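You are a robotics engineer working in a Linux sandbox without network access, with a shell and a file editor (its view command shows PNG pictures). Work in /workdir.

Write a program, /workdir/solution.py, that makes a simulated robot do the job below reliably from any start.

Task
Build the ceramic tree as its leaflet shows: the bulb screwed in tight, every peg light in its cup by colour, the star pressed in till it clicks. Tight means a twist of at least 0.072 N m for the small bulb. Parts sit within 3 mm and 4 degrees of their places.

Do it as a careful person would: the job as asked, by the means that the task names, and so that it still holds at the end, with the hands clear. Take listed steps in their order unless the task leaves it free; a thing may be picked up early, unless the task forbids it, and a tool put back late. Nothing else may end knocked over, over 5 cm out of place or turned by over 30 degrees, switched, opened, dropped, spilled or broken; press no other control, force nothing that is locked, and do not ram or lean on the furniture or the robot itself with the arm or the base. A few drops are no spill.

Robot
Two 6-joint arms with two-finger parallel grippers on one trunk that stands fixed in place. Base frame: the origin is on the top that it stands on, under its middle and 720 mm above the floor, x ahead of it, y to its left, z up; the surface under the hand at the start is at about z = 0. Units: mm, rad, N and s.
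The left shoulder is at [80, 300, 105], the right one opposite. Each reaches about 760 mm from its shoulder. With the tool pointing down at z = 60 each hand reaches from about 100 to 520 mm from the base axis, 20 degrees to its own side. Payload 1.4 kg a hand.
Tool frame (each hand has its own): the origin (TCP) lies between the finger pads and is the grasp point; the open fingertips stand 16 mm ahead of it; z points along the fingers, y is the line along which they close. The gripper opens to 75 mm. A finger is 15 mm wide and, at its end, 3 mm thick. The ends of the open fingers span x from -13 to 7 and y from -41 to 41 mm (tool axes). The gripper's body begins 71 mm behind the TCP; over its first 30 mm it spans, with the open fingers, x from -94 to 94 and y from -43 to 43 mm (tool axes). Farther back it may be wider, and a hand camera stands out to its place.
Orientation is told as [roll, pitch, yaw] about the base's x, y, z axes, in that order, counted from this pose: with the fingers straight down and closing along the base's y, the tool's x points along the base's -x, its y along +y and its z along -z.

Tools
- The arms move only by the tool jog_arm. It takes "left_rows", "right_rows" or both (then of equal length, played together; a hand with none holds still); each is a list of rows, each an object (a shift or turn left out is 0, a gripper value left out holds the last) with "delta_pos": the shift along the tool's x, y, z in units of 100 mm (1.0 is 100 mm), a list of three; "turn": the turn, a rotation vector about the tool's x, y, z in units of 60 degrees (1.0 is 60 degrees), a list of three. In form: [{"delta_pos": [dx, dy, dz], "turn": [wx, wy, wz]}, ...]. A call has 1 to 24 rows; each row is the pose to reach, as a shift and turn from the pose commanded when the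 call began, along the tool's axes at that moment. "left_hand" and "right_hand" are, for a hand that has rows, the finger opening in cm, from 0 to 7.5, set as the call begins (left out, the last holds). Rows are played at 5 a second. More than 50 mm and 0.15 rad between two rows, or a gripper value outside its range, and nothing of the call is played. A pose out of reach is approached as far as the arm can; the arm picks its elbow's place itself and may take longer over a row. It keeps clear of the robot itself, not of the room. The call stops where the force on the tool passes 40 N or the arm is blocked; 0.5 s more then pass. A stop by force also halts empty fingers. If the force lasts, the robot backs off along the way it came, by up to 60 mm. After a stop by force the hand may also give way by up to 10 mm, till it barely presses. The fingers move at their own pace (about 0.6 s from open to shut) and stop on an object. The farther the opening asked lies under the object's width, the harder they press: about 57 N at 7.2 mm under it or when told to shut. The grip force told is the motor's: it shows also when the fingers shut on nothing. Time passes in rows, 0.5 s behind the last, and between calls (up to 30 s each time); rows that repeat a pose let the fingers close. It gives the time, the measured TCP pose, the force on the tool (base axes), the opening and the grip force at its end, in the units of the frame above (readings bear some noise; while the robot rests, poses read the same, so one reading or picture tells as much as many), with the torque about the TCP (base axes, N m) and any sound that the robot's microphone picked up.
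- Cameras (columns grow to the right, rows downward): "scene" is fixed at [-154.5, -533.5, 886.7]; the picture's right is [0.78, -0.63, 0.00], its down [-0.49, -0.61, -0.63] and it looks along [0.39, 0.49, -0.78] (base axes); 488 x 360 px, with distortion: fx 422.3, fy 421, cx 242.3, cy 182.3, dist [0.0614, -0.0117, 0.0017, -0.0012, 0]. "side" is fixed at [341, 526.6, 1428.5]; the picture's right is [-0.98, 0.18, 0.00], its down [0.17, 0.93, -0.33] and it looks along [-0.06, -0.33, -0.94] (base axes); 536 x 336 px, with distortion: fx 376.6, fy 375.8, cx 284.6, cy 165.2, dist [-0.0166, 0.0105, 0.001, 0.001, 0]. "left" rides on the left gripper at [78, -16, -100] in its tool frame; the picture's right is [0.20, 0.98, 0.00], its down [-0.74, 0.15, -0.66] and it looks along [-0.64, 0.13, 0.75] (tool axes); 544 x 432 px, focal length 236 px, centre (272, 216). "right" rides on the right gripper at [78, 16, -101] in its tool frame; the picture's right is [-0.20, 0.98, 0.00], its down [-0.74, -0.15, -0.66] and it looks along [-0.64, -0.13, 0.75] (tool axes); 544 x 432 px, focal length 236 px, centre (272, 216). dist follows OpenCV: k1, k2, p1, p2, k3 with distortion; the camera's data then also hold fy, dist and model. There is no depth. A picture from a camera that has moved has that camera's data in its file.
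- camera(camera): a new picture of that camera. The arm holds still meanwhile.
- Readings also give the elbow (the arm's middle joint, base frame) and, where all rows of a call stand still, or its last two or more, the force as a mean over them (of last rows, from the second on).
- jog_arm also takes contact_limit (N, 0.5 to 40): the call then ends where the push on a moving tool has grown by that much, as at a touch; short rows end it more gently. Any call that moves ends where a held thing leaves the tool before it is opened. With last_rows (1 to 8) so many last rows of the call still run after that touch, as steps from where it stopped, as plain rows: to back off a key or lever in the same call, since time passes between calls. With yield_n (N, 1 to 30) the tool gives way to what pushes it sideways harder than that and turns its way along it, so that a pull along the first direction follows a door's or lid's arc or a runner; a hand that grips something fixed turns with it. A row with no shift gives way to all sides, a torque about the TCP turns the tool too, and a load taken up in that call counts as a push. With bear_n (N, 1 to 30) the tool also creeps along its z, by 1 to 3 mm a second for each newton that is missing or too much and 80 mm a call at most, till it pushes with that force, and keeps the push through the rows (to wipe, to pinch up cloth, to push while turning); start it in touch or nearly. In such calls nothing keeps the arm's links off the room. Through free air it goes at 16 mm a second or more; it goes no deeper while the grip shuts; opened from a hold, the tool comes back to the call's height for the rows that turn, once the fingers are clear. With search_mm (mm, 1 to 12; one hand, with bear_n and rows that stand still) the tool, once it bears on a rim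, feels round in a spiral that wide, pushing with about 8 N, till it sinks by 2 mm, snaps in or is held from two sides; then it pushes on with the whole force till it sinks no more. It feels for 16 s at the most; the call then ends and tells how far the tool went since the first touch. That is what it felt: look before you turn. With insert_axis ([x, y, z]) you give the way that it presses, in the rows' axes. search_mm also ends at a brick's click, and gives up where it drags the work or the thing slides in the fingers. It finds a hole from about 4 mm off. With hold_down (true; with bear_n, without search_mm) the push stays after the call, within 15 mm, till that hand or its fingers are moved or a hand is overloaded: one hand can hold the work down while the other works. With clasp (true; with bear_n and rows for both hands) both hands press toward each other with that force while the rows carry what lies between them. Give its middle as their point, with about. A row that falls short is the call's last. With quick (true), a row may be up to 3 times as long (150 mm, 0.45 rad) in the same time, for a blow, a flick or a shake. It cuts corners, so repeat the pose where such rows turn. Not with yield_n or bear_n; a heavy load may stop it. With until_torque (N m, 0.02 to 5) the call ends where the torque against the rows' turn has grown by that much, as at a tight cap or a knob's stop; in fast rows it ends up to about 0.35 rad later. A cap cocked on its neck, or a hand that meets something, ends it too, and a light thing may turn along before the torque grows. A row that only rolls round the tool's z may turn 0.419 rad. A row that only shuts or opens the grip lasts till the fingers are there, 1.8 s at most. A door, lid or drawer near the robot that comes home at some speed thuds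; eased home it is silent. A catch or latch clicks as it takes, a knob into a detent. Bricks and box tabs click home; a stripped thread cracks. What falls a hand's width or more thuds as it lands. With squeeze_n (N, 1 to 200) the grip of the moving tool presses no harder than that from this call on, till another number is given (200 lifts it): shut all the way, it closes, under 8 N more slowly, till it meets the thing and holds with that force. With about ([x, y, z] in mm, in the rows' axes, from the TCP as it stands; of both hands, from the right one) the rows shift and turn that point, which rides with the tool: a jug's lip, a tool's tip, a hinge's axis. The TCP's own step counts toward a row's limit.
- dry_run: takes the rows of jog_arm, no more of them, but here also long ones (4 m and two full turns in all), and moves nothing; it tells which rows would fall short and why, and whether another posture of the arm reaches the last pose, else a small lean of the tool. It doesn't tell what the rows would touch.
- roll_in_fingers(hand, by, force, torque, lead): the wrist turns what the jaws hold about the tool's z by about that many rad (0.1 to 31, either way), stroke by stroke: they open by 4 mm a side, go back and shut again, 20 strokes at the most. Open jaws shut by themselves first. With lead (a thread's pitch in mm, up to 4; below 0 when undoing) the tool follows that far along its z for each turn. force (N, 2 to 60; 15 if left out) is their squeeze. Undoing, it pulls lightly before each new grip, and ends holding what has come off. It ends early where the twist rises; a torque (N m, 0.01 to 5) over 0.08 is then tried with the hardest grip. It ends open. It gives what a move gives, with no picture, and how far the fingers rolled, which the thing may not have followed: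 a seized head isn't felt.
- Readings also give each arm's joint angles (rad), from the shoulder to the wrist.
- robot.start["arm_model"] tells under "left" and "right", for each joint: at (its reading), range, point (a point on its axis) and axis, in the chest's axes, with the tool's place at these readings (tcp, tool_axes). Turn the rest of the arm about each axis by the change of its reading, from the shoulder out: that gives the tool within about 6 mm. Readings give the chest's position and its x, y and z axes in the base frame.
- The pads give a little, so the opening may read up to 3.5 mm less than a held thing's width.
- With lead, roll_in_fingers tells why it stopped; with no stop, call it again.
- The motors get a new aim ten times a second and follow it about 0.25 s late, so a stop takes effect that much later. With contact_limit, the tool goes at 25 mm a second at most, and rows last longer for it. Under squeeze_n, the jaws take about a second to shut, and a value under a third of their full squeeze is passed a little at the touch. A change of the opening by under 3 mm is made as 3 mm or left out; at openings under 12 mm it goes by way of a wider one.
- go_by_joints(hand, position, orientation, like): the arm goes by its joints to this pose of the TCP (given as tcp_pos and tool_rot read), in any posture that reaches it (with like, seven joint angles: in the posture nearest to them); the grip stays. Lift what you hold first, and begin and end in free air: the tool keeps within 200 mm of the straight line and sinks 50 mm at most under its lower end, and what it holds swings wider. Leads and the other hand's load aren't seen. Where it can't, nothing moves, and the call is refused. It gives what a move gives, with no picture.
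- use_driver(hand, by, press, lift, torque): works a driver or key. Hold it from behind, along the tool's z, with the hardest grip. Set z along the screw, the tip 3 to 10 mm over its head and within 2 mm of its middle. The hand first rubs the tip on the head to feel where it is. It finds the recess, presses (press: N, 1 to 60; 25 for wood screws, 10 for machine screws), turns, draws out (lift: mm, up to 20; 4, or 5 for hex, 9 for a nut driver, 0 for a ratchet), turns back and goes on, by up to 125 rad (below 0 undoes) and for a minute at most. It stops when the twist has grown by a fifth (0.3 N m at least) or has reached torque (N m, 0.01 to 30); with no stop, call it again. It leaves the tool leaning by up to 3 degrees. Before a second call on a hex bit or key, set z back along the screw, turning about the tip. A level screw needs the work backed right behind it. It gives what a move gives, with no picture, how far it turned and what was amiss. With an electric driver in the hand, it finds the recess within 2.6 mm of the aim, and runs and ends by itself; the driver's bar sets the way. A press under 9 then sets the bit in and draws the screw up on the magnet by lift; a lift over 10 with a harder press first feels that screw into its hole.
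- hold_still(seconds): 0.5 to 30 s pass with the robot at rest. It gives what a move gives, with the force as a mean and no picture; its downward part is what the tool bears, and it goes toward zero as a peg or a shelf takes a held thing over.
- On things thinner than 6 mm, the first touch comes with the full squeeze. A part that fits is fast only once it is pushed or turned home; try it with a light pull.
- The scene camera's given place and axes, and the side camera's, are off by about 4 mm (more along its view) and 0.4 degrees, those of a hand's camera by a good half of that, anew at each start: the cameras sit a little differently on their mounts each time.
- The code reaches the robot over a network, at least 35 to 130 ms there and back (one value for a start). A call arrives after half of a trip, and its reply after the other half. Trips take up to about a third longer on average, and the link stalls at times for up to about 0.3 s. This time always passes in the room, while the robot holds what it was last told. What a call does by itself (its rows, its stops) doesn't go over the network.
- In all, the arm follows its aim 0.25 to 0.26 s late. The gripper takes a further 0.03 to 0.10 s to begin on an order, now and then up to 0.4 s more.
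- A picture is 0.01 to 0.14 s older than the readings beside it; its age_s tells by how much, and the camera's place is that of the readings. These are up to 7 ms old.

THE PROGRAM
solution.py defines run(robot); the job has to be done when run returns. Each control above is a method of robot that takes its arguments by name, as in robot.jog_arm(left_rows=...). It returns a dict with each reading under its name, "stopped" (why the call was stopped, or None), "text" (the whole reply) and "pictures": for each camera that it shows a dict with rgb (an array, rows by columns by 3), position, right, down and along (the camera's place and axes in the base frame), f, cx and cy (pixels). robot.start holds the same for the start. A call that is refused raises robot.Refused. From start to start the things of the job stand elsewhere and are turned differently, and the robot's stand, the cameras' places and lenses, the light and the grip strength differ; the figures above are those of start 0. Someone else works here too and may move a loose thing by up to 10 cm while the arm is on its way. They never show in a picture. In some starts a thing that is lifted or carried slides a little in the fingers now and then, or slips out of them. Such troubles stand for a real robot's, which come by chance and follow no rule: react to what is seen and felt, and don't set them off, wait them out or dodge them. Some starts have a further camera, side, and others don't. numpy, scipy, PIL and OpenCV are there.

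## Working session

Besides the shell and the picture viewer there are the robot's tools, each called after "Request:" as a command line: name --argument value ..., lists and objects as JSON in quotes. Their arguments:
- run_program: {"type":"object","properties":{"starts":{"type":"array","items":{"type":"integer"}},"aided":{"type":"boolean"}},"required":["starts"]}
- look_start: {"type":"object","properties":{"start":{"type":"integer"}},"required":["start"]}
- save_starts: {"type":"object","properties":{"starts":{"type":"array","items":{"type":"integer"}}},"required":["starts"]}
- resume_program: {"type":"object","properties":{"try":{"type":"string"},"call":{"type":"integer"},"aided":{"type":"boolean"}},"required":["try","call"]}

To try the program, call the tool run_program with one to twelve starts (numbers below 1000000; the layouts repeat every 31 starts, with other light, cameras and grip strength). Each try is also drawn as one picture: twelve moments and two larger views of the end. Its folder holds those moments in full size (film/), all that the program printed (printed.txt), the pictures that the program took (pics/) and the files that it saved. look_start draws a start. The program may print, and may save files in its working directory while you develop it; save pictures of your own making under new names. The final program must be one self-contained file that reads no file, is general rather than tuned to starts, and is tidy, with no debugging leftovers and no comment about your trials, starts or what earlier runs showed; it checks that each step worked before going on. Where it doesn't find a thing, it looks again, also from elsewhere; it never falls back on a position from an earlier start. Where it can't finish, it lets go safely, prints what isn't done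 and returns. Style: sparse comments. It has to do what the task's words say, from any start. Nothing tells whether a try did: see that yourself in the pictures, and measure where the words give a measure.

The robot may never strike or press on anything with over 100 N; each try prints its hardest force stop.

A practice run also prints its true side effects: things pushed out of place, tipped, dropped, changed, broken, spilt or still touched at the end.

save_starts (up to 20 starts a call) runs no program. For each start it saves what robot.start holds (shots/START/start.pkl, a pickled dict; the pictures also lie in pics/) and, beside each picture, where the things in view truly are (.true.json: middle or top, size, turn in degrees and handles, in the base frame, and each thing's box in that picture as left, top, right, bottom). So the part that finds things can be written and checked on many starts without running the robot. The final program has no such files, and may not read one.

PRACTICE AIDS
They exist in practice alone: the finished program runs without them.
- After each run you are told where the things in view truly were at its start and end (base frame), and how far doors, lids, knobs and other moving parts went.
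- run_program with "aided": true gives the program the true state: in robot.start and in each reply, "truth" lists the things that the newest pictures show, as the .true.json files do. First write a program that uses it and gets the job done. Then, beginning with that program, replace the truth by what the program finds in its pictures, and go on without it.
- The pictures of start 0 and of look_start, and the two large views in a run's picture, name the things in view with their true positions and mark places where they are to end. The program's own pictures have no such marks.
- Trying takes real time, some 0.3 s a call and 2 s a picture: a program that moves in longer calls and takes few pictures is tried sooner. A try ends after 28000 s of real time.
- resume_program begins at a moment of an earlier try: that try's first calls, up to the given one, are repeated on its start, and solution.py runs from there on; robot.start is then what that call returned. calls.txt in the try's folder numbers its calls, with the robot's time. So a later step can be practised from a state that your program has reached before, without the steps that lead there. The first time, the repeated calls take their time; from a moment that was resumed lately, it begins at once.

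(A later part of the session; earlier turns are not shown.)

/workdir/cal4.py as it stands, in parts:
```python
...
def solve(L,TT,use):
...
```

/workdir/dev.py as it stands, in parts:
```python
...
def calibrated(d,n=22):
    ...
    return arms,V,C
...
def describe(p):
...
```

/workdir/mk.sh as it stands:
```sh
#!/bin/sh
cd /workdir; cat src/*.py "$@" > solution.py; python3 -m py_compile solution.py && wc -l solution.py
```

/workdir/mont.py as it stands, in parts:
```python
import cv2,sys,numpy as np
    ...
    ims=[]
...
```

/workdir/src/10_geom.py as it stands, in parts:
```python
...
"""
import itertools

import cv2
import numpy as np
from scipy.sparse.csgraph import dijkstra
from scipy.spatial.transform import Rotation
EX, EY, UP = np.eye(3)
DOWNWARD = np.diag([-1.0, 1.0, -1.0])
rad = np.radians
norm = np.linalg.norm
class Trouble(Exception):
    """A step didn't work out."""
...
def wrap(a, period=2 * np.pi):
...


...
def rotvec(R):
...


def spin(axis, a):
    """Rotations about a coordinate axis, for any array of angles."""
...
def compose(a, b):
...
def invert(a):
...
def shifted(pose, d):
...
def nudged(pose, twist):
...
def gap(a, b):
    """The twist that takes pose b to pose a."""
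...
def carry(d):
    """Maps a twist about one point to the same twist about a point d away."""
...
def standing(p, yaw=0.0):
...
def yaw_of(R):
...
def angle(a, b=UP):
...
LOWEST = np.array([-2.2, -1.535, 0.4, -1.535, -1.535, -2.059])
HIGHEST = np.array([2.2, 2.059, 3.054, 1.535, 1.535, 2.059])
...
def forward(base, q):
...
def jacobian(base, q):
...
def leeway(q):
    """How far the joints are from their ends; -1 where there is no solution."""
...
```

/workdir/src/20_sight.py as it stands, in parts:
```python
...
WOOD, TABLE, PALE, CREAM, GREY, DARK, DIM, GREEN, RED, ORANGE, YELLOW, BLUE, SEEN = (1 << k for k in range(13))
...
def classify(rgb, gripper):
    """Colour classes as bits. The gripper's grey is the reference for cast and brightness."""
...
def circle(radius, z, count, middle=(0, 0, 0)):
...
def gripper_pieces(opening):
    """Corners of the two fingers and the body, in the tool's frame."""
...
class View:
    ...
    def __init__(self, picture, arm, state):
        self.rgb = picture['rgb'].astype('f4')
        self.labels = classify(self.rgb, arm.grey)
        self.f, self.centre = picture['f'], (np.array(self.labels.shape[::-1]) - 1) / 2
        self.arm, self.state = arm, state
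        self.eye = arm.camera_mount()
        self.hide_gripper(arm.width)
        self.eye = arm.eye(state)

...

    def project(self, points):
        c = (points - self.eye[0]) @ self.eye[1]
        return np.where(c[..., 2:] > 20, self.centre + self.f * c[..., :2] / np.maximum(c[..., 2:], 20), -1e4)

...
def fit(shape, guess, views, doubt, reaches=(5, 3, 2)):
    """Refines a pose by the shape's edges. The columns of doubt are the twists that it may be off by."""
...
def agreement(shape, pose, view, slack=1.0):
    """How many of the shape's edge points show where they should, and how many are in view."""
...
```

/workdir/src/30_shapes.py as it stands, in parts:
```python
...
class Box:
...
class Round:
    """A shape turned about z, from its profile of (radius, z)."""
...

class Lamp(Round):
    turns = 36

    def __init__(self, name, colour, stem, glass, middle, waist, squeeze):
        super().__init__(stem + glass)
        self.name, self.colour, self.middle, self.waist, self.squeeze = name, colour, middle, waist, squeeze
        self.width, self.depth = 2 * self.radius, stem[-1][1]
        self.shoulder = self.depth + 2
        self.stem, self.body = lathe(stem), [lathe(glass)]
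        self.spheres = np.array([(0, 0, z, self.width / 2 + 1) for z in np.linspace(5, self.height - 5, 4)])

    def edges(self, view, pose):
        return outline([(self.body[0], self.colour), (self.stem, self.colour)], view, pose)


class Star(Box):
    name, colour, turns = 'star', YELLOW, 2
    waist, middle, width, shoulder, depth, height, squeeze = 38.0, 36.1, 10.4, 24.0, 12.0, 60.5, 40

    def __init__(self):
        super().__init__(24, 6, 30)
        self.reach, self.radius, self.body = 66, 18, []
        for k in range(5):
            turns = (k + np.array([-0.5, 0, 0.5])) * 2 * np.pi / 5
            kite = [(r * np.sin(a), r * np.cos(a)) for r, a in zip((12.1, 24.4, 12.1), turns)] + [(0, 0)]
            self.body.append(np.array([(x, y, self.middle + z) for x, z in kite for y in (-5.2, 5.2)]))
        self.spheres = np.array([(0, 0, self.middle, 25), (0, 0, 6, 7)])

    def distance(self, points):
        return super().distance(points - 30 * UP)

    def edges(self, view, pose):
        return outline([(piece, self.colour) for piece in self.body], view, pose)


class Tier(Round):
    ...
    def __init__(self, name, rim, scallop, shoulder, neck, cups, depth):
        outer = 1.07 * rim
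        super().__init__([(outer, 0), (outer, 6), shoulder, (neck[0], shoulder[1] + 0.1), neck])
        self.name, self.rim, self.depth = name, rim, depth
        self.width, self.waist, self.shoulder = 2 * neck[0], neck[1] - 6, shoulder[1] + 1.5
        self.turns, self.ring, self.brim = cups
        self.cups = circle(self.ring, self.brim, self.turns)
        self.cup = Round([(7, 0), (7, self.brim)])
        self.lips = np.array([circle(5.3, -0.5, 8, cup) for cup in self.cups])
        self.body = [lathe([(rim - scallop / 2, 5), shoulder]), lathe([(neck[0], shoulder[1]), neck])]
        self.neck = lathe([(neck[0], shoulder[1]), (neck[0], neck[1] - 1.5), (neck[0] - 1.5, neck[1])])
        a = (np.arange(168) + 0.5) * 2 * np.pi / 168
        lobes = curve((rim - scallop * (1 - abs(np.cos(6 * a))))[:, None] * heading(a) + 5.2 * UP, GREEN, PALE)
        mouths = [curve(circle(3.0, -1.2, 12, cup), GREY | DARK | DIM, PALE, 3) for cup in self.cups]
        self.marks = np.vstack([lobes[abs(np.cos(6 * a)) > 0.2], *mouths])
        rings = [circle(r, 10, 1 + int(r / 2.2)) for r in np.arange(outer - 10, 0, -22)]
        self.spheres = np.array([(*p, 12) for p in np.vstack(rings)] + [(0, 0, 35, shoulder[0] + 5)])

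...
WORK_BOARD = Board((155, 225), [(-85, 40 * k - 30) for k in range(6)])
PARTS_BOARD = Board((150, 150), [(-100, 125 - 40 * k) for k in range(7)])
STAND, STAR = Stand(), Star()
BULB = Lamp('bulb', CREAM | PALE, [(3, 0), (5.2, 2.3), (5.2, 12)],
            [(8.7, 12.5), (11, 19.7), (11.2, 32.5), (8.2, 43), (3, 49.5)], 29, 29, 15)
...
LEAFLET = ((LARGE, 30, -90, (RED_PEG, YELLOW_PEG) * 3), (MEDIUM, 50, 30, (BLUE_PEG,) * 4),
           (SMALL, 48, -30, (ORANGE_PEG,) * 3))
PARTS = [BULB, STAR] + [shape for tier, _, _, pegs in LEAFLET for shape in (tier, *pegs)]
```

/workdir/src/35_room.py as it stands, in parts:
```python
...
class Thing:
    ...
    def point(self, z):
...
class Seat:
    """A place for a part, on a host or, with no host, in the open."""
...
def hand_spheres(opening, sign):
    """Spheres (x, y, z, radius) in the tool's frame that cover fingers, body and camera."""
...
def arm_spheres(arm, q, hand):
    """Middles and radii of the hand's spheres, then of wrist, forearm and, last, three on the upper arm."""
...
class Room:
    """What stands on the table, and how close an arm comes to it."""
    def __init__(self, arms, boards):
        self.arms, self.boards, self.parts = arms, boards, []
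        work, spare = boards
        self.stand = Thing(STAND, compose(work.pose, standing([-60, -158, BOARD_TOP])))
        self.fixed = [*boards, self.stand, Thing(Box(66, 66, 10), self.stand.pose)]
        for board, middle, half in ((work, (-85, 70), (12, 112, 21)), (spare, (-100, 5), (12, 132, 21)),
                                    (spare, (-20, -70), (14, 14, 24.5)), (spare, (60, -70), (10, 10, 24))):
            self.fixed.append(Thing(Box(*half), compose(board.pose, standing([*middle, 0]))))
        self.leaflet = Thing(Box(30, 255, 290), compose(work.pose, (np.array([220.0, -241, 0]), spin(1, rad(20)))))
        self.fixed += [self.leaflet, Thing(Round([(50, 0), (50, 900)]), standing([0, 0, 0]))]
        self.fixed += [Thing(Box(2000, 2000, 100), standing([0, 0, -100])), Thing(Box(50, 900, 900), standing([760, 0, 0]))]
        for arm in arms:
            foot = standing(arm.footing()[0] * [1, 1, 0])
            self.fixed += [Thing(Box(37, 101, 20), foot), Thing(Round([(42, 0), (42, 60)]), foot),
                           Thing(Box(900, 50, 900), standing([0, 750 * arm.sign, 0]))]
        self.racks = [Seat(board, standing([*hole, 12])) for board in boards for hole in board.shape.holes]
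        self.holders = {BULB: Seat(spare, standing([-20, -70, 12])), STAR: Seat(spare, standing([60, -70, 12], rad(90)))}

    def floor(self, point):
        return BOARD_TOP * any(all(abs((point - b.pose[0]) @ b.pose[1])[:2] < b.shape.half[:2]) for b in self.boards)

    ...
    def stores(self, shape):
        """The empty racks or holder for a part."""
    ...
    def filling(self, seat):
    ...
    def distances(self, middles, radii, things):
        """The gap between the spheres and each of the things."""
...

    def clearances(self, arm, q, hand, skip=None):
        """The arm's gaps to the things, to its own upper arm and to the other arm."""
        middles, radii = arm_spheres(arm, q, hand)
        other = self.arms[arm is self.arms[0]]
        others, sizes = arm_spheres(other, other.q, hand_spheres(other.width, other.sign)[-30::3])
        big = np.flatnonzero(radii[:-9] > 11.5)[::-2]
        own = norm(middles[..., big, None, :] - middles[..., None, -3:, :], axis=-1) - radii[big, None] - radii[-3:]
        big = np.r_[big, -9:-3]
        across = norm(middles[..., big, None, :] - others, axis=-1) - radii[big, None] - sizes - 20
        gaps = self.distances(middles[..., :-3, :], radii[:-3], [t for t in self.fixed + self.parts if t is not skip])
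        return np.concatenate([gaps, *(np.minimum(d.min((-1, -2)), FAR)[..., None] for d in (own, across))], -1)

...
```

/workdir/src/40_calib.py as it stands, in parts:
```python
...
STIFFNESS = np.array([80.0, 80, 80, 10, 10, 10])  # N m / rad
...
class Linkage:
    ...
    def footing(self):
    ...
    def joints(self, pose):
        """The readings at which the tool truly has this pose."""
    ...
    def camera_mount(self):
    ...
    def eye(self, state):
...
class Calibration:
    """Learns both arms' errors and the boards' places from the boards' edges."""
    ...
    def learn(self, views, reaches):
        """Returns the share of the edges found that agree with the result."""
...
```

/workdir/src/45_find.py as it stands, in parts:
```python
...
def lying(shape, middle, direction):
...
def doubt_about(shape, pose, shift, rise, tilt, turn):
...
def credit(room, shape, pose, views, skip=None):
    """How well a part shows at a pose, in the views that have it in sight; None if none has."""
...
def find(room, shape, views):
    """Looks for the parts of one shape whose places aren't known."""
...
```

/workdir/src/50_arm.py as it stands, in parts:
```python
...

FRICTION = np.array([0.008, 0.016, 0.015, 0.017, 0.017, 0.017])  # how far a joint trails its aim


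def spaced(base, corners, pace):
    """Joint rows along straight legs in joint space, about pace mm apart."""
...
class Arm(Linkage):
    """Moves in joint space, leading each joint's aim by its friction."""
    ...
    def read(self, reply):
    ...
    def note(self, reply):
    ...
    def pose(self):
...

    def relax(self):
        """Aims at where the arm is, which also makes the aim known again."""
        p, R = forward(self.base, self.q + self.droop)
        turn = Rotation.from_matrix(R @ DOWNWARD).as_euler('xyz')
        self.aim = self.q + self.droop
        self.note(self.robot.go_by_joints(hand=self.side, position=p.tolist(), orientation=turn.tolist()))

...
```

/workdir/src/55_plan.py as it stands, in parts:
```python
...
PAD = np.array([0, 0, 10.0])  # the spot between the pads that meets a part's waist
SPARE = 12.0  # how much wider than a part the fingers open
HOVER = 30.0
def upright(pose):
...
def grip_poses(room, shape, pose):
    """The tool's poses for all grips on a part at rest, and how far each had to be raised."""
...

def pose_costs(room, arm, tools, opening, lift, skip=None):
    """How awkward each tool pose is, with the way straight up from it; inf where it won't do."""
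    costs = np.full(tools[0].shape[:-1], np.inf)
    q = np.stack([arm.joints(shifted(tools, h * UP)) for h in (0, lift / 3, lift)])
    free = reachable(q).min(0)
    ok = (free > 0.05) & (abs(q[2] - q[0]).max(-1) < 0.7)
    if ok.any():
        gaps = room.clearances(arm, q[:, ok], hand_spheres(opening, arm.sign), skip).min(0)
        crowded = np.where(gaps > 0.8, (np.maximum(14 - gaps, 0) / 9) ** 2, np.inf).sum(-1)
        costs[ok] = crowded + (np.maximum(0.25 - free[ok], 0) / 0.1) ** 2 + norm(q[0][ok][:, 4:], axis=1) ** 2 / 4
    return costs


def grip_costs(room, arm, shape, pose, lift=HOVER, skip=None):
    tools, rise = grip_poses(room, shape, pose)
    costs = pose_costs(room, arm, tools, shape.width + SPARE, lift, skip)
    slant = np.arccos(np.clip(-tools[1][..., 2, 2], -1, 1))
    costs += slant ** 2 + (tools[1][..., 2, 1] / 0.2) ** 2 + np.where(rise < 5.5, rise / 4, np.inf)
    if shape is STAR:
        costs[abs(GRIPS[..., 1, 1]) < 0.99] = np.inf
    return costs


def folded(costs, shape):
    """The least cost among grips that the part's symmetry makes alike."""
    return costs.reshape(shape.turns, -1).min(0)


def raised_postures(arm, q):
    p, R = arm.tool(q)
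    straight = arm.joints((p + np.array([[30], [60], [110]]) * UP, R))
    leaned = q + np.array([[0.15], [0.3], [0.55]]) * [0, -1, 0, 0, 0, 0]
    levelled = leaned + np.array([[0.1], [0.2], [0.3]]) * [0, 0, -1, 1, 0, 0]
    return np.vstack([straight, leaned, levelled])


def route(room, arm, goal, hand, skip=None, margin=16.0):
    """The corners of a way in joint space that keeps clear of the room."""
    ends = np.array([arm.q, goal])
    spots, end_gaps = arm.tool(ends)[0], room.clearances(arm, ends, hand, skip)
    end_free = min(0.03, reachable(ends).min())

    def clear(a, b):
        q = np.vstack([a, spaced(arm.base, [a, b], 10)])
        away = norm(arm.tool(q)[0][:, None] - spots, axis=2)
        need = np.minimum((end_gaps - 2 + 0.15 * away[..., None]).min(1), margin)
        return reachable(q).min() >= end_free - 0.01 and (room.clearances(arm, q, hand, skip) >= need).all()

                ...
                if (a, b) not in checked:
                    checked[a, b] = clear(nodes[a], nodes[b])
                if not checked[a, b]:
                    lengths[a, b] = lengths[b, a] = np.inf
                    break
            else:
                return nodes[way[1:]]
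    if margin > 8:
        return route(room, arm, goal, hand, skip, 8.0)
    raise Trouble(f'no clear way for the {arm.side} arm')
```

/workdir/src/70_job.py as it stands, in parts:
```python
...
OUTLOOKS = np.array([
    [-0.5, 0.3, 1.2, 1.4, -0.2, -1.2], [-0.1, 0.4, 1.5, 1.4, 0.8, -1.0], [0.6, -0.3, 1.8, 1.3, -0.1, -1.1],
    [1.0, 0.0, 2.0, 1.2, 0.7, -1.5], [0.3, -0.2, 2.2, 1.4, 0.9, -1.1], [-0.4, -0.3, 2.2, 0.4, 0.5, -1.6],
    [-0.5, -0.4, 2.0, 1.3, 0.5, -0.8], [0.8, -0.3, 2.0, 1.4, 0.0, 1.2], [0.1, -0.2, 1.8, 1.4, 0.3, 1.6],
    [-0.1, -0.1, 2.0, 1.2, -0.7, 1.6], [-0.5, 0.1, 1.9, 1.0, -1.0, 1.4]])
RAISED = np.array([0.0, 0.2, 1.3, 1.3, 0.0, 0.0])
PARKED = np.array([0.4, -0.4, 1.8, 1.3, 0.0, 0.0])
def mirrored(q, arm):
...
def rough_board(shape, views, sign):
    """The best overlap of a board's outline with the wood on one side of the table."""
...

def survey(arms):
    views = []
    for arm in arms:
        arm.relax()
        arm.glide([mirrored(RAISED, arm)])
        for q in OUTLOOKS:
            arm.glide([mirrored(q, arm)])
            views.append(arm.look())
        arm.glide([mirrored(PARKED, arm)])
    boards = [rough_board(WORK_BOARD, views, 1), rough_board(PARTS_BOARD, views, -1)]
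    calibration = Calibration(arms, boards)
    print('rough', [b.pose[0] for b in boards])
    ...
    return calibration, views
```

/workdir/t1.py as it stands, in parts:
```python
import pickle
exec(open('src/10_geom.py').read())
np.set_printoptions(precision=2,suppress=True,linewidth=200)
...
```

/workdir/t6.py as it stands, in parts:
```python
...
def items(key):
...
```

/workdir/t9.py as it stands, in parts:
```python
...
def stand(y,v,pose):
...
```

```bash
cd /workdir && python3 - <<'E'
s=open('src/10_geom.py').read()
s=s.replace('import itertools\n','import copy\nimport itertools\n').replace('from scipy.sparse','from scipy.optimize import linear_sum_assignment\nfrom scipy.sparse')
open('src/10_geom.py','w').write(s)

s=open('src/20_sight.py').read()
a=s.index("        self.labels = classify(self.rgb, arm.grey)");b=s.index("    def project(self")
s=s[:a]+'''        self.classes = classify(self.rgb, arm.grey)
        self.f, self.centre = picture['f'], (np.array(self.classes.shape[::-1]) - 1) / 2
        self.arm, self.state, self.opening = arm, state, arm.width
        self.hide(gripper_pieces(self.opening))
        self.eye = arm.eye(state)

    def hide(self, pieces):
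        self.eye, region = self.arm.camera_mount(), np.zeros(self.classes.shape, 'u1')
        for piece in pieces:
            cv2.fillConvexPoly(region, cv2.convexHull(self.project(piece).astype('i4')), 1)
        grey = cv2.dilate(region, np.ones((15, 15))) & (self.classes & (GREY | DARK) > 0)
        grey = cv2.morphologyEx(grey, cv2.MORPH_OPEN, np.ones((3, 3))) | cv2.erode(region, np.ones((25, 25)))
        self.labels = np.where(cv2.dilate(grey, np.ones((3, 3))) > 0, 0, self.classes)

    def from_tool(self):
        """The picture in the tool's frame, with the finger behind a held part as mere background."""
        view, pieces = copy.copy(self), gripper_pieces(self.opening)
        view.hide([pieces[self.arm.sign > 0], pieces[2]])
        return view

'''+s[b:]
open('src/20_sight.py','w').write(s)

s=open('src/35_room.py').read()
s=s.replace("arm_spheres(other, other.q, hand_spheres(other.width, other.sign)[-30::3])","arm_spheres(other, mirrored(PARKED, other), hand_spheres(40, other.sign)[::4])")
s=s.replace("to its own upper arm and to the other arm.","to its own upper arm and to the other arm, parked.")
open('src/35_room.py','w').write(s)

s=open('src/50_arm.py').read()
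s=s.replace("how far a joint trails its aim\n","how far a joint trails its aim\nSCATTER = np.array([0.0011, 0.0026, 0.0022, 0.0011, 0.0011, 0.0011])  # of a joint's small steps\n")
a=s.index("    def relax(self)")
s=s[:a]+'''    def lead(self, q, force=0.0):
        """How far the aim lies ahead of a resting arm that bears its load and presses down with force."""
        load = self.held.shape.weight if self.held else 0
        return self.droop + jacobian(self.base, q)[2] * (load - force) / 1000 / STIFFNESS

    def relax(self):
        """Aims at where the arm is, which also makes the aim known again."""
        self.aim = self.q + self.lead(self.q)
        p, R = forward(self.base, self.aim)
        turn = Rotation.from_matrix(R @ DOWNWARD).as_euler('xyz')
        self.note(self.robot.go_by_joints(hand=self.side, position=p.tolist(), orientation=turn.tolist()))

    def rows(self, aims):
        p, R = compose(invert(forward(self.base, self.aim)), forward(self.base, aims))
        return {f'{self.side}_rows': [{'delta_pos': a.tolist(), 'turn': w.tolist()}
                                      for a, w in zip(p / 100, rotvec(R) / rad(60))]}

    def jog(self, aims, **options):
        aims = spaced(self.base, [self.aim, *np.clip(aims, LOWEST + 0.01, HIGHEST - 0.01)], 43)
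        for part in np.array_split(aims, (len(aims) + 20) // 21):
            self.note(self.robot.jog_arm(**self.rows(part), **options))
            self.aim = part[-1]
            if self.reply['stopped'] or 'out of reach' in self.reply['text']:
                why = self.reply['stopped'] or 'out of reach'
                self.relax()
                raise Trouble(f'the {self.side} arm stopped: {why}')

    def glide(self, corners, pace=35, learn=True):
        path = spaced(self.base, [self.q, *corners], pace)
        steps = np.diff([self.q, *path], axis=0)
        ways = np.clip(steps / 0.0007, -1, 1)
        rests = path + [self.lead(q) for q in path]
        aims = rests + self.friction * ways
        self.jog([*aims, aims[-1], aims[-1], aims[-1], rests[-1]])
        short = (path[-1] - self.q) * (abs(steps[-4:].sum(0)) > 0.015) * learn
        self.droop += 0.35 * np.clip(short, -0.01, 0.01)
        self.friction = np.clip(self.friction + 0.15 * short * ways[-1], 0.4 * FRICTION, 2 * FRICTION)

    def slide(self, goal, pace=6, learn=False):
        """Takes the tool straight to a pose."""
        way = gap(goal, self.pose())
        shares = np.linspace(1, 0, int(norm(way[:3]) / 15) + 2)[1:]
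        path = np.array([self.joints(nudged(goal, -share * way)) for share in shares])
        if leeway(path).min() < 0.01 or abs(np.diff([self.q, *path], axis=0)).max() > 0.5:
            raise Trouble(f'the {self.side} arm cannot reach there')
        self.glide(path, pace, learn)

    def miss(self, goal, point):
        """The twist, about a point in the tool's frame, that is left to the goal."""
        return gap(*(compose(pose, (point, np.eye(3))) for pose in (goal, self.pose())))

    def settle(self, goal, point, tolerance):
        """Brings a point that rides with the tool to its goal, by the joints that do so most surely."""
        weights = np.array([1, 1, 0.45, 25, 25, 25])
        for _ in range(7):
            miss = weights * self.miss(goal, point)
            if norm(miss[:2]) < tolerance and norm(miss[2:]) < 2 * tolerance:
                return
            J = weights[:, None] * (carry(self.pose()[1] @ point) @ jacobian(self.base, self.q))
            options = []
            for used in np.array(list(itertools.product((0, 1), repeat=6)))[1:]:
                change = np.linalg.solve((J * used).T @ (J * used) + 100 * np.eye(6), (J * used).T @ miss)
                options.append((np.sum((miss - J @ change) ** 2) + np.sum((J * used * SCATTER) ** 2), change))
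            change = min(options, key=lambda option: option[0])[1]
            if abs(change).max() > 0.015:
                self.glide([self.q + change], 3, False)
            else:
                self.pulse(change)

    def pulse(self, change):
        """Moves joints by a few mrad: a brief push past their friction, then rest."""
        rest = self.q + self.lead(self.q)
        push = np.sign(change) * (abs(change) > 0.0005) * (self.friction + abs(change) * 2.5)
        self.jog([rest + push, rest + change])

    def grip(self, opening, squeeze=200, rows=4):
        self.jog([self.q + self.lead(self.q)] * rows, **{f'{self.side}_hand': opening / 10}, squeeze_n=squeeze)

    def spheres(self):
        hand = hand_spheres(self.width, self.sign)
        if not self.held:
            return hand
        (p, R), own = self.held.pose, self.held.shape.spheres
        return np.vstack([np.c_[p + own[:, :3] @ R.T, own[:, 3]], hand])


'''
open('src/50_arm.py','w').write(s)

s=open('src/30_shapes.py').read()
s=s.replace("class Lamp(Round):\n    turns = 36\n","class Lamp(Round):\n    turns, weight = 36, 0.0\n")
s=s.replace("name, colour, turns = 'star', YELLOW, 2","name, colour, turns, weight = 'star', YELLOW, 2, 0.0")
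s=s.replace("self.name, self.rim, self.depth = name, rim, depth","self.name, self.rim, self.depth, self.weight = name, rim, depth, (rim / 65) ** 2")
open('src/30_shapes.py','w').write(s)

s=open('src/55_plan.py').read()
s=s.replace("def pose_costs(room, arm, tools, opening, lift, skip=None):","def pose_costs(room, arm, tools, opening, lift):")
s=s.replace("hand_spheres(opening, arm.sign), skip).min(0)","hand_spheres(opening, arm.sign)).min(0)")
s=s.replace("def grip_costs(room, arm, shape, pose, lift=HOVER, skip=None):","def grip_costs(room, arm, shape, pose, lift):")
s=s.replace("shape.width + SPARE, lift, skip)","shape.width + SPARE, lift)")
s=s.replace("def route(room, arm, goal, hand, skip=None, margin=16.0):","def route(room, arm, goal, margin=16.0):")
s=s.replace("ends = np.array([arm.q, goal])","ends, hand = np.array([arm.q, goal]), arm.spheres()")
s=s.replace(", hand, skip)",", hand)").replace("route(room, arm, goal, hand, skip, 8.0)","route(room, arm, goal, 8.0)")
s=s.replace("def raised_postures",'''def lift_for(shape, seat):
    """How far a part rises straight up from a seat."""
    return max(HOVER, shape.depth + 14) if seat and seat.host else HOVER


def open_spots(room, shape):
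    """Free places in the open to lay a part down for a new grip."""
    spots = []
    for x, y in itertools.product(range(200, 451, 50), range(-440, 441, 40)):
        floors = {room.floor(p) for p in circle(shape.radius + 25, 0, 8, (x, y, 0))}
        foot = np.array([x, y, min(floors)], float)
        space = room.distances(foot[None] + 15 * UP, np.full(1, shape.radius + 35.0), room.parts + room.furniture).min()
        if len(floors) == 1 and space > 0:
            spots.append((norm(foot[:2] - [330, 0]) - 4 * space, foot))
    feet = []
    for _, foot in sorted(spots, key=lambda spot: spot[0]):
        if len(feet) < 3 and all(norm(foot - other) > 140 for other in feet):
            feet.append(foot)
    if isinstance(shape, Tier):
        return [Seat(None, standing(foot, a)) for foot in feet for a in rad([0, 30])]
    return [Seat(None, lying(shape, foot + shape.width / 2 * UP, a)) for foot in feet for a in rad(np.arange(0, 360, 60))]


def next_move(room, parts, seats, noise):
    """The part, arm, grip and seat of the easiest move; the seat may be a stop on the way."""
    shape = parts[0].shape

    def tables(pose, seat):
        costs = np.array([grip_costs(room, arm, shape, pose, lift_for(shape, seat)) for arm in room.arms])
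        return costs + noise * np.random.random((2, 1, costs.shape[2]))

    def moves(origins, targets):
        a, b = (np.array([folded(costs, shape) for costs in group]) for group in (origins, targets))
        return a[:, None] + b

    picks = [tables(part.pose, part.seat) for part in parts]
    places = [tables(seat.pose(), seat) for seat in seats]
    direct = moves(picks, places).min((2, 3))
    k, goal = min(zip(*linear_sum_assignment(np.minimum(direct, 40))), key=lambda pair: direct[pair])
    if direct[k, goal] > 12:
        count, seats = len(seats), seats + room.stores(shape) + open_spots(room, shape)
        places += [tables(seat.pose(), seat) for seat in seats[count:]]
        onward = dijkstra(moves(places, places).min((2, 3)) + 6, indices=goal if len(parts) > 1 else range(count), min_only=True)
        goal = np.argmin(moves([picks[k]], places)[0].min((1, 2)) + onward + 1e3 * np.isinf(onward))
    totals = picks[k].reshape(2, shape.turns, -1) + folded(places[goal], shape)[:, None]
    if not np.isfinite(totals.min()):
        raise Trouble(f'no grip brings the {shape.name} to its place')
    side, *grip = np.unravel_index(totals.argmin(), picks[k].shape)
    return parts[k], room.arms[side], tuple(grip), seats[goal]


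def placing(room, arm, seat):
    """The turn about its axis with which the held part is set down most easily, and its cost."""
    shape = arm.held.shape
    turns = standing([0, 0, 0], np.arange(shape.turns) * 2 * np.pi / shape.turns)
    tools = compose(compose(seat.pose(), turns), invert(arm.held.pose))
    costs = pose_costs(room, arm, tools, shape.width + SPARE, lift_for(shape, seat))
    if not upright(seat.pose()):
        costs += (tools[1][:, 2, 1] / 0.2) ** 2
    return (turns[0], turns[1][costs.argmin()]), costs.min()


def raised_postures''')
s=s.replace("return costs.reshape(shape.turns, -1).min(0)","return costs.reshape(2, shape.turns, -1).min(1)")
s=s.replace('"""The least cost among grips that the part\'s symmetry makes alike."""','"""Each arm\'s least cost among grips that the part\'s symmetry makes alike."""')
open('src/55_plan.py','w').write(s)

s=open('src/35_room.py').read()
a=s.index("        self.fixed = [*boards");b=s.index("        self.racks =")
s=s[:a]+'''        self.leaflet = Thing(Box(30, 255, 290), compose(work.pose, (np.array([220.0, -241, 0]), spin(1, rad(20)))))
        self.furniture = [self.stand, Thing(Box(66, 66, 10), self.stand.pose), self.leaflet,
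                          Thing(Round([(50, 0), (50, 900)]), standing([0, 0, 0])), Thing(Box(50, 900, 900), standing([760, 0, 0]))]
        for board, middle, half in ((work, (-85, 70), (12, 112, 21)), (spare, (-100, 5), (12, 132, 21)),
                                    (spare, (-20, -70), (14, 14, 24.5)), (spare, (60, -70), (10, 10, 24))):
            self.furniture.append(Thing(Box(*half), compose(board.pose, standing([*middle, 0]))))
        for arm in arms:
            foot = standing(arm.footing()[0] * [1, 1, 0])
            self.furniture += [Thing(Box(37, 101, 20), foot), Thing(Round([(42, 0), (42, 60)]), foot),
                               Thing(Box(900, 50, 900), standing([0, 750 * arm.sign, 0]))]
        self.fixed = [*boards, *self.furniture, Thing(Box(2000, 2000, 100), standing([0, 0, -100]))]
'''+s[b:]
s=s.replace("def clearances(self, arm, q, hand, skip=None):","def clearances(self, arm, q, hand):").replace("radii[:-3], [t for t in self.fixed + self.parts if t is not skip])","radii[:-3], self.fixed + self.parts)")
open('src/35_room.py','w').write(s)

s=open('src/40_calib.py').read()
s=s.rstrip('\n')+'''

    def fix_boards(self):
        self.information[-12:, -12:] += 1e4 * np.diag(np.tile([1, 1, 1, 1e4, 1e4, 1e4], 2))


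'''
open('src/40_calib.py','w').write(s)

s=open('src/70_job.py').read()
s=s[:s.index("def survey(arms)")]+'''class Job:
    def __init__(self, robot):
        self.robot, self.arms = robot, [Arm(robot, 'left'), Arm(robot, 'right')]
        self.room = self.calibration = self.busy = None
        self.built = []  # the seats on the tree

    # -------- looking

    def survey(self):
        views = []
        for arm in self.arms:
            arm.relax()
            arm.glide([mirrored(RAISED, arm)])
            for q in OUTLOOKS:
                arm.glide([mirrored(q, arm)])
                views.append(arm.look())
            arm.glide([mirrored(PARKED, arm)])
        boards = [rough_board(WORK_BOARD, views, 1), rough_board(PARTS_BOARD, views, -1)]
        self.calibration = Calibration(self.arms, boards)
        if self.calibration.learn(views, (50, 30, 14, 6, 3, 2)) < 0.75:
            raise Trouble('the boards were not found')
        self.calibration.fix_boards()
        self.room = Room(self.arms, boards)
        self.find_missing(views)

    def find_missing(self, views):
        for shape in sorted(dict.fromkeys(PARTS), key=lambda shape: -shape.reach):
            find(self.room, shape, views)

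    def look(self, arm):
        """A new picture; it refines the calibration and shows which loose parts have moved."""
        view = arm.look()
        self.calibration.learn([view], (3, 2))
        view.eye = arm.eye(view.state)
        if arm.held:
            self.measure_held(arm, view)
            return view
        for part in self.room.parts:
            if part.seat not in self.built:
                value = credit(self.room, part.shape, part.pose, [view], part)
                if value is not None:
                    part.lost = value < 0.3
        self.find_missing([view])
        return view

    def measure_held(self, arm, view):
        view, (shape, pose) = view.from_tool(), (arm.held.shape, arm.held.pose)
        if arm.width < shape.width - 6:
            raise Trouble(f'the {shape.name} is not in the fingers')
        about = carry(pose[0] - PAD)
        poses = [fit(shape, pose, [view], about @ np.diag([0.8, 0.6, 0.8, 0.015, 0.03, 0.015]), (5, 3, 2))]
        for turn in (0, -0.5, 0.5):
            slipped = PAD + spin(1, turn) @ (pose[0] - PAD), spin(1, turn) @ pose[1]
            poses.append(fit(shape, slipped, [view], about @ np.diag([3, 0.7, 3, 0.03, 0.3, 0.03]), (16, 9, 5, 3, 2)))
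        scores = [agreement(shape, pose, view, 0.7)[0] for pose in poses] * np.array([1.2, 1.05, 1, 1])
        arm.held.pose = poses[scores.argmax()]

    def loose(self, shape):
        return [part for part in self.room.parts if part.shape is shape and not part.lost and part.seat not in self.built]

    def search(self, shape):
        """Looks over the table from one outlook after another till a loose part of this shape shows."""
        views = []
        for arm in sorted(self.arms, key=lambda arm: arm is not self.busy):
            for q in mirrored(OUTLOOKS, arm):
                if self.room.clearances(arm, q, arm.spheres()).min() > 15:
                    self.travel(arm, q)
                    views.append(self.look(arm))
                    if self.loose(shape):
                        return
        self.find_missing(views)
        if not self.loose(shape):
            raise Trouble(f'no {shape.name} is to be seen')

    # -------- moving

    def travel(self, arm, goal):
        if self.busy not in (None, arm):
            self.park()
        self.busy = arm
        for corner in route(self.room, arm, goal):
            arm.glide([corner], 25 if arm.held else 35)

    def park(self):
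        if self.busy:
            self.travel(self.busy, mirrored(PARKED, self.busy))
            self.busy = None

    def reach(self, arm, part, grip):
        """Brings the open fingers round a part."""
        shape = part.shape

        def tool():
            return tuple(poses[grip] for poses in grip_poses(self.room, shape, part.pose)[0])

        planned = tool()
        arm.grip(shape.width + SPARE)
        self.travel(arm, arm.joints(shifted(planned, HOVER * UP)))
        view = self.look(arm)
        if not part.lost:
            doubt = doubt_about(shape, part.pose, 1.0, 0.5, 0.02, 0.05)
            part.pose = fit(shape, part.pose, [view], doubt, (7, 4, 2))
        if part.lost or norm(tool()[0] - planned[0]) > 5:
            raise Trouble(f'the {shape.name} has moved')
        arm.slide(shifted(tool(), 10 * UP), 10, True)
        arm.settle(shifted(tool(), 10 * UP), PAD, 1.2)
        arm.slide(tool())
        arm.settle(tool(), PAD, 0.6)
        if norm(arm.miss(tool(), PAD)[:3]) > 3:
            raise Trouble(f'the fingers did not get round the {shape.name}')

    def take(self, arm, part, grip):
        shape, lift = part.shape, lift_for(part.shape, part.seat)
        self.reach(arm, part, grip)
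        hold = compose(invert(arm.pose()), part.pose)
        arm.grip(0, shape.squeeze, 8)
        if not shape.width - 5 < arm.width < shape.width + 4:
            part.lost = True
            raise Trouble(f'the fingers missed the {shape.name}')
        self.room.parts.remove(part)
        off_middle = (hold[0] + shape.waist * hold[1][:, 2])[1]
        arm.held = Thing(shape, shifted(hold, -off_middle * EY))
        arm.slide(shifted(arm.pose(), lift * UP))
        self.look(arm)

    def put(self, arm, seat):
        shape = arm.held.shape
        turn, cost = placing(self.room, arm, seat)
        if np.isinf(cost):
            seats = self.room.stores(shape) + open_spots(self.room, shape)
            seat = min(seats, key=lambda seat: placing(self.room, arm, seat)[1])
            turn, cost = placing(self.room, arm, seat)
        if np.isinf(cost):
            raise Trouble(f'the {shape.name} cannot be set down as it is held')
        place, depth = seat.pose(), shape.depth if seat.host else 3

        def tool(height):
            return shifted(compose(compose(place, turn), invert(arm.held.pose)), height * UP)

        self.travel(arm, arm.joints(tool(lift_for(shape, seat))))
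        for _ in range(4):
            view = self.look(arm)
            if seat.host:
                place = compose(self.located(seat.host, view), seat.place)
            miss = norm(arm.miss(tool(depth + 3), arm.held.pose[0])[:3])
            if miss > 2.5:
                arm.slide(tool(depth + 3), 5, True)
            arm.settle(tool(depth + 3), arm.held.pose[0], 0.35 if isinstance(shape, Lamp) else 0.6)
            if miss < 2.5:
                break
        self.lower(arm, tool, depth)
        if shape is STAR and seat in self.built:
            self.press(arm, tool(0))
        part = self.release(arm)
        self.check(arm, part, seat)

    def located(self, host, view):
        free = host in self.room.parts
        return fit(host.shape, host.pose, [view], np.diag([1, 1, 0.7, 0.004, 0.004, 0.03 if free else 0.003]), (5, 3, 2))

    def lower(self, arm, tool, depth):
        shape = arm.held.shape
        for height in (depth - 5, 0.7) if isinstance(shape, Lamp) and depth > 5 else (0,):
            arm.slide(tool(height), 3)
            miss = arm.miss(tool(height), arm.held.pose[0])
            if miss[2] < -3 and height > 1 and shape is not BULB:
                arm.slide(tool(depth + 14))
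                raise Trouble(f'the {shape.name} did not go in')

    def press(self, arm, goal):
        for force in (6, 12, 18, 24, 30, 36):
            arm.jog([arm.q + arm.lead(arm.q, force)] * 4)
            if 'click' in arm.reply['text']:
                break

    def release(self, arm):
        held, arm.held = arm.held, None
        part = Thing(held.shape, compose(arm.pose(), held.pose))
        self.room.parts.append(part)
        arm.grip(held.shape.width + SPARE, held.shape.squeeze, 6)
        arm.slide(shifted(arm.pose(), HOVER * UP))
        return part

    def check(self, arm, part, seat):
        shape = part.shape
        part.seat = seat if seat.host else None
        view = self.look(arm)
        if not seat.host:
            return
        place = compose(self.located(seat.host, view), seat.place)
        turn = yaw_of(place[1].T @ part.pose[1])
        guess = compose(place, standing([0, 0, 0], turn - wrap(turn, 2 * np.pi / shape.turns)))
        part.pose = fit(shape, guess, [view], doubt_about(shape, guess, 1.5, 1.5, 0.05, 0.05), (9, 5, 3, 2))
        off = gap(part.pose, guess)
        if shape is not BULB and (norm(off[:3]) > 6 or norm(off[3:]) > rad(6)):
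            part.seat = None
            raise Trouble(f'the {shape.name} does not sit right')
        if isinstance(shape, Lamp):
            part.pose = guess if shape is BULB else seat.pose()

    # -------- building

    def install(self, shape, seats):
        """Fills the seats with parts of one shape, trying again where a step goes wrong."""
        self.built += [seat for seat in seats if seat not in self.built]
        failures, seat = 0, None
        for _ in range(6 + 5 * len(seats)):
            empty = [seat for seat in seats if not self.room.filling(seat)]
            if not empty:
                return
            try:
                if not (self.busy and self.busy.held):
                    if not self.loose(shape):
                        self.search(shape)
                    part, arm, grip, seat = next_move(self.room, self.loose(shape), empty, min(failures, 3))
                    self.take(arm, part, grip)
                self.put(self.busy, seat)
                failures = 0
            except Trouble as trouble:
                failures += 1
                self.recover(trouble)
        raise Trouble(f'the {shape.name} is not in its place')

    def recover(self, trouble):
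        arm = self.busy
        if not arm:
            return
        if arm.held and arm.width < arm.held.shape.width - 6:
            arm.held = None
        if not arm.held and arm.width < 20:
            arm.grip(25)
        if self.room.clearances(arm, arm.q, arm.spheres()).min() < 8:
            arm.slide(shifted(arm.pose(), 20 * UP))

    def tighten(self, bulb):
        pass

    def build(self):
        self.survey()
        host = self.room.stand
        socket = Seat(host, standing([0, 0, 34]))
        self.install(BULB, [socket])
        self.tighten(self.room.filling(socket))
        for tier, height, turn, pegs in LEAFLET:
            seat = Seat(host, standing([0, 0, height], rad(turn)))
            self.install(tier, [seat])
            host = self.room.filling(seat)
            cups = [Seat(host, standing(cup - pegs[0].depth * UP)) for cup in tier.cups]
            for peg in dict.fromkeys(pegs):
                self.install(peg, [cup for cup, wanted in zip(cups, pegs) if wanted is peg])
        self.install(STAR, [Seat(host, standing([0, 0, 54], rad(-90)))])


def run(robot):
    job = Job(robot)
    try:
        job.build()
    except Trouble as trouble:
        print(f'Not done: {trouble}.')
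    job.park()


'''
open('src/70_job.py','w').write(s)
E
grep -n "sound\|click" -r runs/012_start3/calls.txt | head -3; python3 - <<'E'
import pickle
D=pickle.load(open('/workdir/runs/012_start3/rec.pkl','rb'));o=D['log'][3][2];print({k:(v if k not in('truth','pictures') else '..') for k,v in o.items()})
E
```

```text
{'stopped': None, 'text': 'taken', 'taken': '', 'truth': '..', 'pictures': '..'}
```

```bash
cd /workdir && python3 - <<'E'
s=open('src/70_job.py').read()
a=s.index("        turn = yaw_of(place[1].T @ part.pose[1])");b=s.index("    # -------- building")
s=s[:a]+'''        part.pose = fit(shape, place, [view], doubt_about(shape, place, 1.5, 1.5, 0.05, 0.05), (9, 5, 3, 2))
        self.off = off = gap(part.pose, place)
        self.value = credit(self.room, shape, part.pose, [view], part)
        if shape is not BULB and (norm(off[:3]) > 8 or norm(off[3:]) > rad(8)):
            part.seat = None
            raise Trouble(f'the {shape.name} does not sit right')
        if isinstance(shape, Lamp):
            part.pose = seat.pose()

'''+s[b:]
open('src/70_job.py','w').write(s)
E
cat > xd.py <<'E'
def _n(j): return len(getattr(j.robot,'log',[])) if not hasattr(j.robot,'replay') else j.robot.i
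def _desc(p):
    c=p.point(p.shape.height/2);a=p.pose[1][:,2];t=np.degrees(angle(a))
    return f"{p.shape.name[:3]}{p.shape.name.split()[-1][:1]}({c[0]:.0f},{c[1]:.0f},{c[2]:.0f}"+(' S' if p.seat else f" T{t:.0f}")+')'
def _tw(t): return '['+' '.join(f'{x:.1f}' for x in t[:3])+'|'+' '.join(f'{x:.1f}' for x in np.degrees(t[3:]))+']'
def _wrap(cls,name,before=None,after=None):
    f=getattr(cls,name)
    def g(s,*a,**k):
        c=before(s,*a,**k) if before else None
        r=f(s,*a,**k)
        if after: after(s,c,r,*a,**k)
        return r
    setattr(cls,name,g)
_wrap(Job,'survey',after=lambda s,c,r:print('survey',_n(s),len(s.room.parts),' '.join(_desc(p) for p in s.room.parts)))
_wrap(Job,'take',before=lambda s,arm,part,grip:print(f'#{_n(s)} TAKE',arm.side,_desc(part),'az',grip[0]*10,'tilt',grip[1]*7.5-90),
      after=lambda s,c,r,arm,*a:print('   width',arm.width))
_wrap(Job,'measure_held',before=lambda s,arm,v:arm.held.pose,
      after=lambda s,c,r,arm,v:print(f'   #{_n(s)} held',_tw(carry(PAD-c[0])@gap(arm.held.pose,c)),agreement(arm.held.shape,arm.held.pose,v.from_tool(),.7)))
_wrap(Job,'located',after=lambda s,c,r,host,v:print('   host',_tw(gap(r,host.pose)),agreement(host.shape,r,v,.7)))
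_wrap(Job,'put',before=lambda s,arm,seat:print(f'#{_n(s)} PUT',arm.side,seat.pose()[0].round(),'built' if seat in s.built else 'relay'))
_wrap(Job,'lower',before=lambda s,arm,tool,d:print(f'   #{_n(s)} above',_tw(arm.miss(tool(d+3),arm.held.pose[0]))),
      after=lambda s,c,r,arm,tool,d:print('   down',_tw(arm.miss(tool(0),arm.held.pose[0])),arm.reply[arm.side+'_wrist_force']))
_wrap(Job,'check',after=lambda s,c,r,arm,part,seat:print(f'   #{_n(s)} check',_tw(s.off),s.value) if seat.host else 0)
_wrap(Job,'recover',before=lambda s,t:print(f'#{_n(s)} TROUBLE',t))
_wrap(Job,'search',before=lambda s,shape:print(f'#{_n(s)} SEARCH',shape.name))
def _note(s,c,r,reply):
    for k in reply:
        if 'sound' in k or 'hear' in k: print('   SOUND',k,reply[k])
_wrap(Arm,'note',after=_note)
E
cat > xb.py <<'E'
def _truth(arm,name):
    return [(o['centre'],o['yaw'],o['tilt'],o['foot_top_z']) for o in arm.robot.camera(camera=arm.side).get('truth',[]) if name in o['name']]
def _tighten(self,bulb):
    print('bulb truth',_truth(self.busy,'bulb'))
    arm=self.arms[0];costs=grip_costs(self.room,arm,BULB,bulb.pose,HOVER)[:,12]
    print(costs.round(1));self.reach(arm,bulb,(costs.argmin(),12));print(arm.q)
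    for k in range(4):
        r=self.robot.roll_in_fingers(hand='left',by=6.28,force=10,torque=0.08,lead=1.8);arm.note(r)
        print(r['text']);print({k:v for k,v in r.items() if k not in('text','truth','pictures') and 'right' not in k and 'chest' not in k and 'elbow' not in k});print('bulb truth',_truth(arm,'bulb'),arm.tool(arm.q)[0])
        if r['stopped'] or 'twist' in r['text']: break
    arm.relax();arm.grip(35);arm.slide(shifted(arm.pose(),HOVER*UP))
Job.tighten=_tighten
_wrap(Job,'check',after=lambda s,c,r,arm,part,seat:print('   truth',_truth(arm,part.shape.name.split()[0])) if isinstance(part.shape,Tier) else 0)
E
./mk.sh xd.py xb.py tail.py
cat > t14.py <<'E'
# dry simulation of the job's control flow with a perfect fake arm is not possible for vision; only check planning calls
from dev import *
arms,V,C=calibrated('runs/012_start3');room=Room(arms,C.boards)
for s in sorted(dict.fromkeys(PARTS), key=lambda shape: -shape.reach): find(room,s,V[:22])
pickle.dump([(PARTS.index(p.shape),p.pose) for p in room.parts],open('/tmp/parts3.pkl','wb'))
for a in arms: a.q=mirrored(PARKED,a)
socket=Seat(room.stand,standing([0,0,34]));t0=time.time()
for shape,seat in((BULB,socket),(LARGE,Seat(room.stand,standing([0,0,30],rad(-90))))):
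    part,arm,grip,st=next_move(room,[p for p in room.parts if p.shape is shape],[seat],0);print(describe(part),arm.side,grip,st.pose()[0],time.time()-t0)
    tool=tuple(x[grip] for x in grip_poses(room,shape,part.pose)[0]);w=route(room,arm,arm.joints(shifted(tool,30*UP)));print(w,time.time()-t0)
    arm.q=w[-1];room.parts.remove(part);arm.held=Thing(shape,compose(invert(tool),part.pose));arm.width=shape.width
    turn,c=placing(room,arm,st);g=shifted(compose(compose(st.pose(),turn),invert(arm.held.pose)),lift_for(shape,st)*UP);print(c,route(room,arm,arm.joints(g)),time.time()-t0);arm.held=None
E
python3 t14.py
```

```text
1530 solution.py
bulb(388,-367,20.8 T92 y-95) right (np.int64(9), np.int64(20)) [304.13   85.668  44.   ] 0.6072118282318115
[[-0.367  0.377  1.651  1.327 -0.542 -1.936]] 0.6355204582214355
2.248165815946182 [[ 0.518 -0.03   1.558  1.182  0.231 -1.761]
 [ 1.403  0.664  1.465  1.036  1.003 -1.585]] 1.0091533660888672
lart(475,397,42.7 T0 y35) left (np.int64(34), np.int64(9)) [304.13   85.668  40.   ] 1.468700885772705
[[ 0.234  0.409  1.41   1.005 -0.012 -0.043]] 1.4888296127319336
0.009344552382514684 [[-0.679  0.028  1.594  1.199  0.093  0.173]] 1.531261920928955
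```

Request:
run_program --starts '[3]' --aided true

```text
start 3: the program ran to its end; ended at 1028 s after 628 calls; force stops 0; side effects: tree peg10 is still touched; picture: runs/013_start3/film.png
truly, at the start (base frame, mm): large tree tier middle [462.0, 399.0, 43.0], turned 36.0 degrees; red peg light middle [228.0, 506.0, 6.0], turned 28.0 degrees; yellow peg light middle [272.0, -246.0, 29.0], turned -89.0 degrees; red peg light middle [270.0, 295.0, 29.0], turned -90.0 degrees; yellow peg light middle [304.0, -388.0, 27.0], turned -65.0 degrees; red peg light middle [192.0, 166.0, 17.0], turned 159.0 degrees; yellow peg light middle [241.0, -475.0, 27.0], turned -106.0 degrees; medium tree tier middle [399.0, -239.0, 41.0], turned -105.0 degrees; blue peg light middle [270.0, 375.0, 29.0], turned -90.0 degrees; blue peg light middle [270.0, 255.0, 29.0], turned -90.0 degrees; blue peg light middle [273.0, -326.0, 29.0], turned -89.0 degrees; small tree tier middle [439.0, -1.0, 40.0], turned 98.0 degrees; orange peg light middle [270.0, 335.0, 29.0], turned -90.0 degrees; orange peg light middle [273.0, -286.0, 29.0], turned -89.0 degrees; orange peg light middle [304.0, -420.0, 27.0], turned -171.0 degrees; small bulb middle [383.0, -364.0, 21.0], turned -13.0 degrees
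truly, at the end (base frame, mm): large tree tier middle [294.0, 87.0, 73.0], turned -31.0 degrees; red peg light middle [223.0, 130.0, 69.0], turned -28.0 degrees; yellow peg light middle [365.0, 45.0, 69.0], turned -40.0 degrees; medium tree tier middle [295.0, 88.0, 121.0], turned -61.0 degrees; blue peg light middle [267.0, 139.0, 122.0], turned -171.0 degrees; blue peg light middle [244.0, 60.0, 122.0], turned -81.0 degrees; blue peg light middle [323.0, 36.0, 122.0], turned -140.0 degrees; small tree tier middle [295.0, 89.0, 169.0], turned 149.0 degrees; orange peg light middle [256.0, 392.0, 208.0], turned -77.0 degrees; orange peg light middle [273.0, -286.0, 29.0], turned -89.0 degrees; yellow star middle [435.0, -398.0, 43.0], turned -89.0 degrees; tree parts board middle [374.0, -329.0, 13.0], turned -89.0 degrees; tree work board middle [355.0, 245.0, 11.0], turned -90.0 degrees; tree stand middle [296.0, 88.0, 33.0], turned -90.0 degrees
ld [0.2 0.4 0.1|-0.1 -0.5 0.1] [39 75]
   width 11.3
#<function Rec.__getattr__.<locals>.f at 0x7fd981137e20> PUT right [303.  53. 158.] built
   #<function Rec.__getattr__.<locals>.f at 0x7fd981137880> held [0.3 0.1 0.0|-0.1 -0.1 0.1] [30 72]
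   host [0.6 -0.2 0.0|0.0 0.0 -0.0] [128 239]
   #<function Rec.__getattr__.<locals>.f at 0x7fd97eaa8860> held [-7.3 0.3 -4.2|-1.3 55.2 2.7] [33 63]
   host [0.1 0.0 0.5|0.0 -0.0 -0.0] [ 97 199]
#<function Rec.__getattr__.<locals>.f at 0x7fd981137a60> TROUBLE the right arm cannot reach there
#<function Rec.__getattr__.<locals>.f at 0x7fd981137880> PUT right [303.  53. 158.] built
   #<function Rec.__getattr__.<locals>.f at 0x7fd981137880> held [0.1 -0.1 0.2|-0.0 -0.7 -0.1] [16 59]
   host [0.7 -0.3 0.1|-0.2 -0.1 0.5] [ 68 259]
   #<function Rec.__getattr__.<locals>.f at 0x7fd981136e80> held [-0.0 0.1 0.1|-0.0 0.1 0.0] [10 62]
   host [0.0 0.0 0.1|-0.0 0.0 0.0] [ 29 242]
   #<function Rec.__getattr__.<locals>.f at 0x7fd981136e80> above [-0.3 0.1 -0.4|-0.2 -0.3 -0.4]
   down [-0.6 -0.1 -1.3|-0.1 0.3 -0.1] [1.0, -0.7, -0.2]
   SOUND heard thud
   host [-0.1 0.6 -0.0|-0.2 -0.0 0.8] [ 75 259]
   #<function Rec.__getattr__.<locals>.f at 0x7fd981136e80> check [0.0 0.0 0.0|0.0 0.0 0.0] 0.0
#<function Rec.__getattr__.<locals>.f at 0x7fd981137a60> TAKE left oral(281,334,28 S) az 10 tilt -30.0
   #<function Rec.__getattr__.<locals>.f at 0x7fd981137a60> held [-0.5 0.1 -0.3|-0.2 -1.0 0.1] [30 70]
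   width 11.3
#<function Rec.__getattr__.<locals>.f at 0x7fd981136e80> PUT left [275. 105. 158.] built
   #<function Rec.__getattr__.<locals>.f at 0x7fd97eaaaf20> held [0.2 -0.3 0.3|-0.4 -0.3 0.2] [27 64]
   host [0.7 0.5 -0.3|0.2 -0.0 -0.0] [104 198]
   #<function Rec.__getattr__.<locals>.f at 0x7fd981136c00> held [2.5 0.2 1.8|-1.9 -22.7 -0.1] [22 50]
   host [0.5 0.5 -0.1|0.2 0.0 -0.1] [ 98 179]
#<function Rec.__getattr__.<locals>.f at 0x7fd981136c00> TROUBLE the left arm cannot reach there
#<function Rec.__getattr__.<locals>.f at 0x7fd981137880> PUT left [275. 105. 158.] built
   #<function Rec.__getattr__.<locals>.f at 0x7fd981137f60> held [2.3 -0.0 -2.2|-0.2 -29.3 -0.0] [18 39]
   host [0.3 0.4 0.2|-0.1 -0.1 0.0] [89 94]
   #<function Rec.__getattr__.<locals>.f at 0x7fd981137880> held [7.2 0.2 -2.6|-2.1 -44.1 -1.4] [25 43]
   host [-1.0 -0.4 -0.2|-0.1 0.1 -0.0] [75 90]
#<function Rec.__getattr__.<locals>.f at 0x7fd981136fc0> TROUBLE the left arm cannot reach there
Not done: the left arm cannot reach there.
calls 628 pics 123 cpu 59
```

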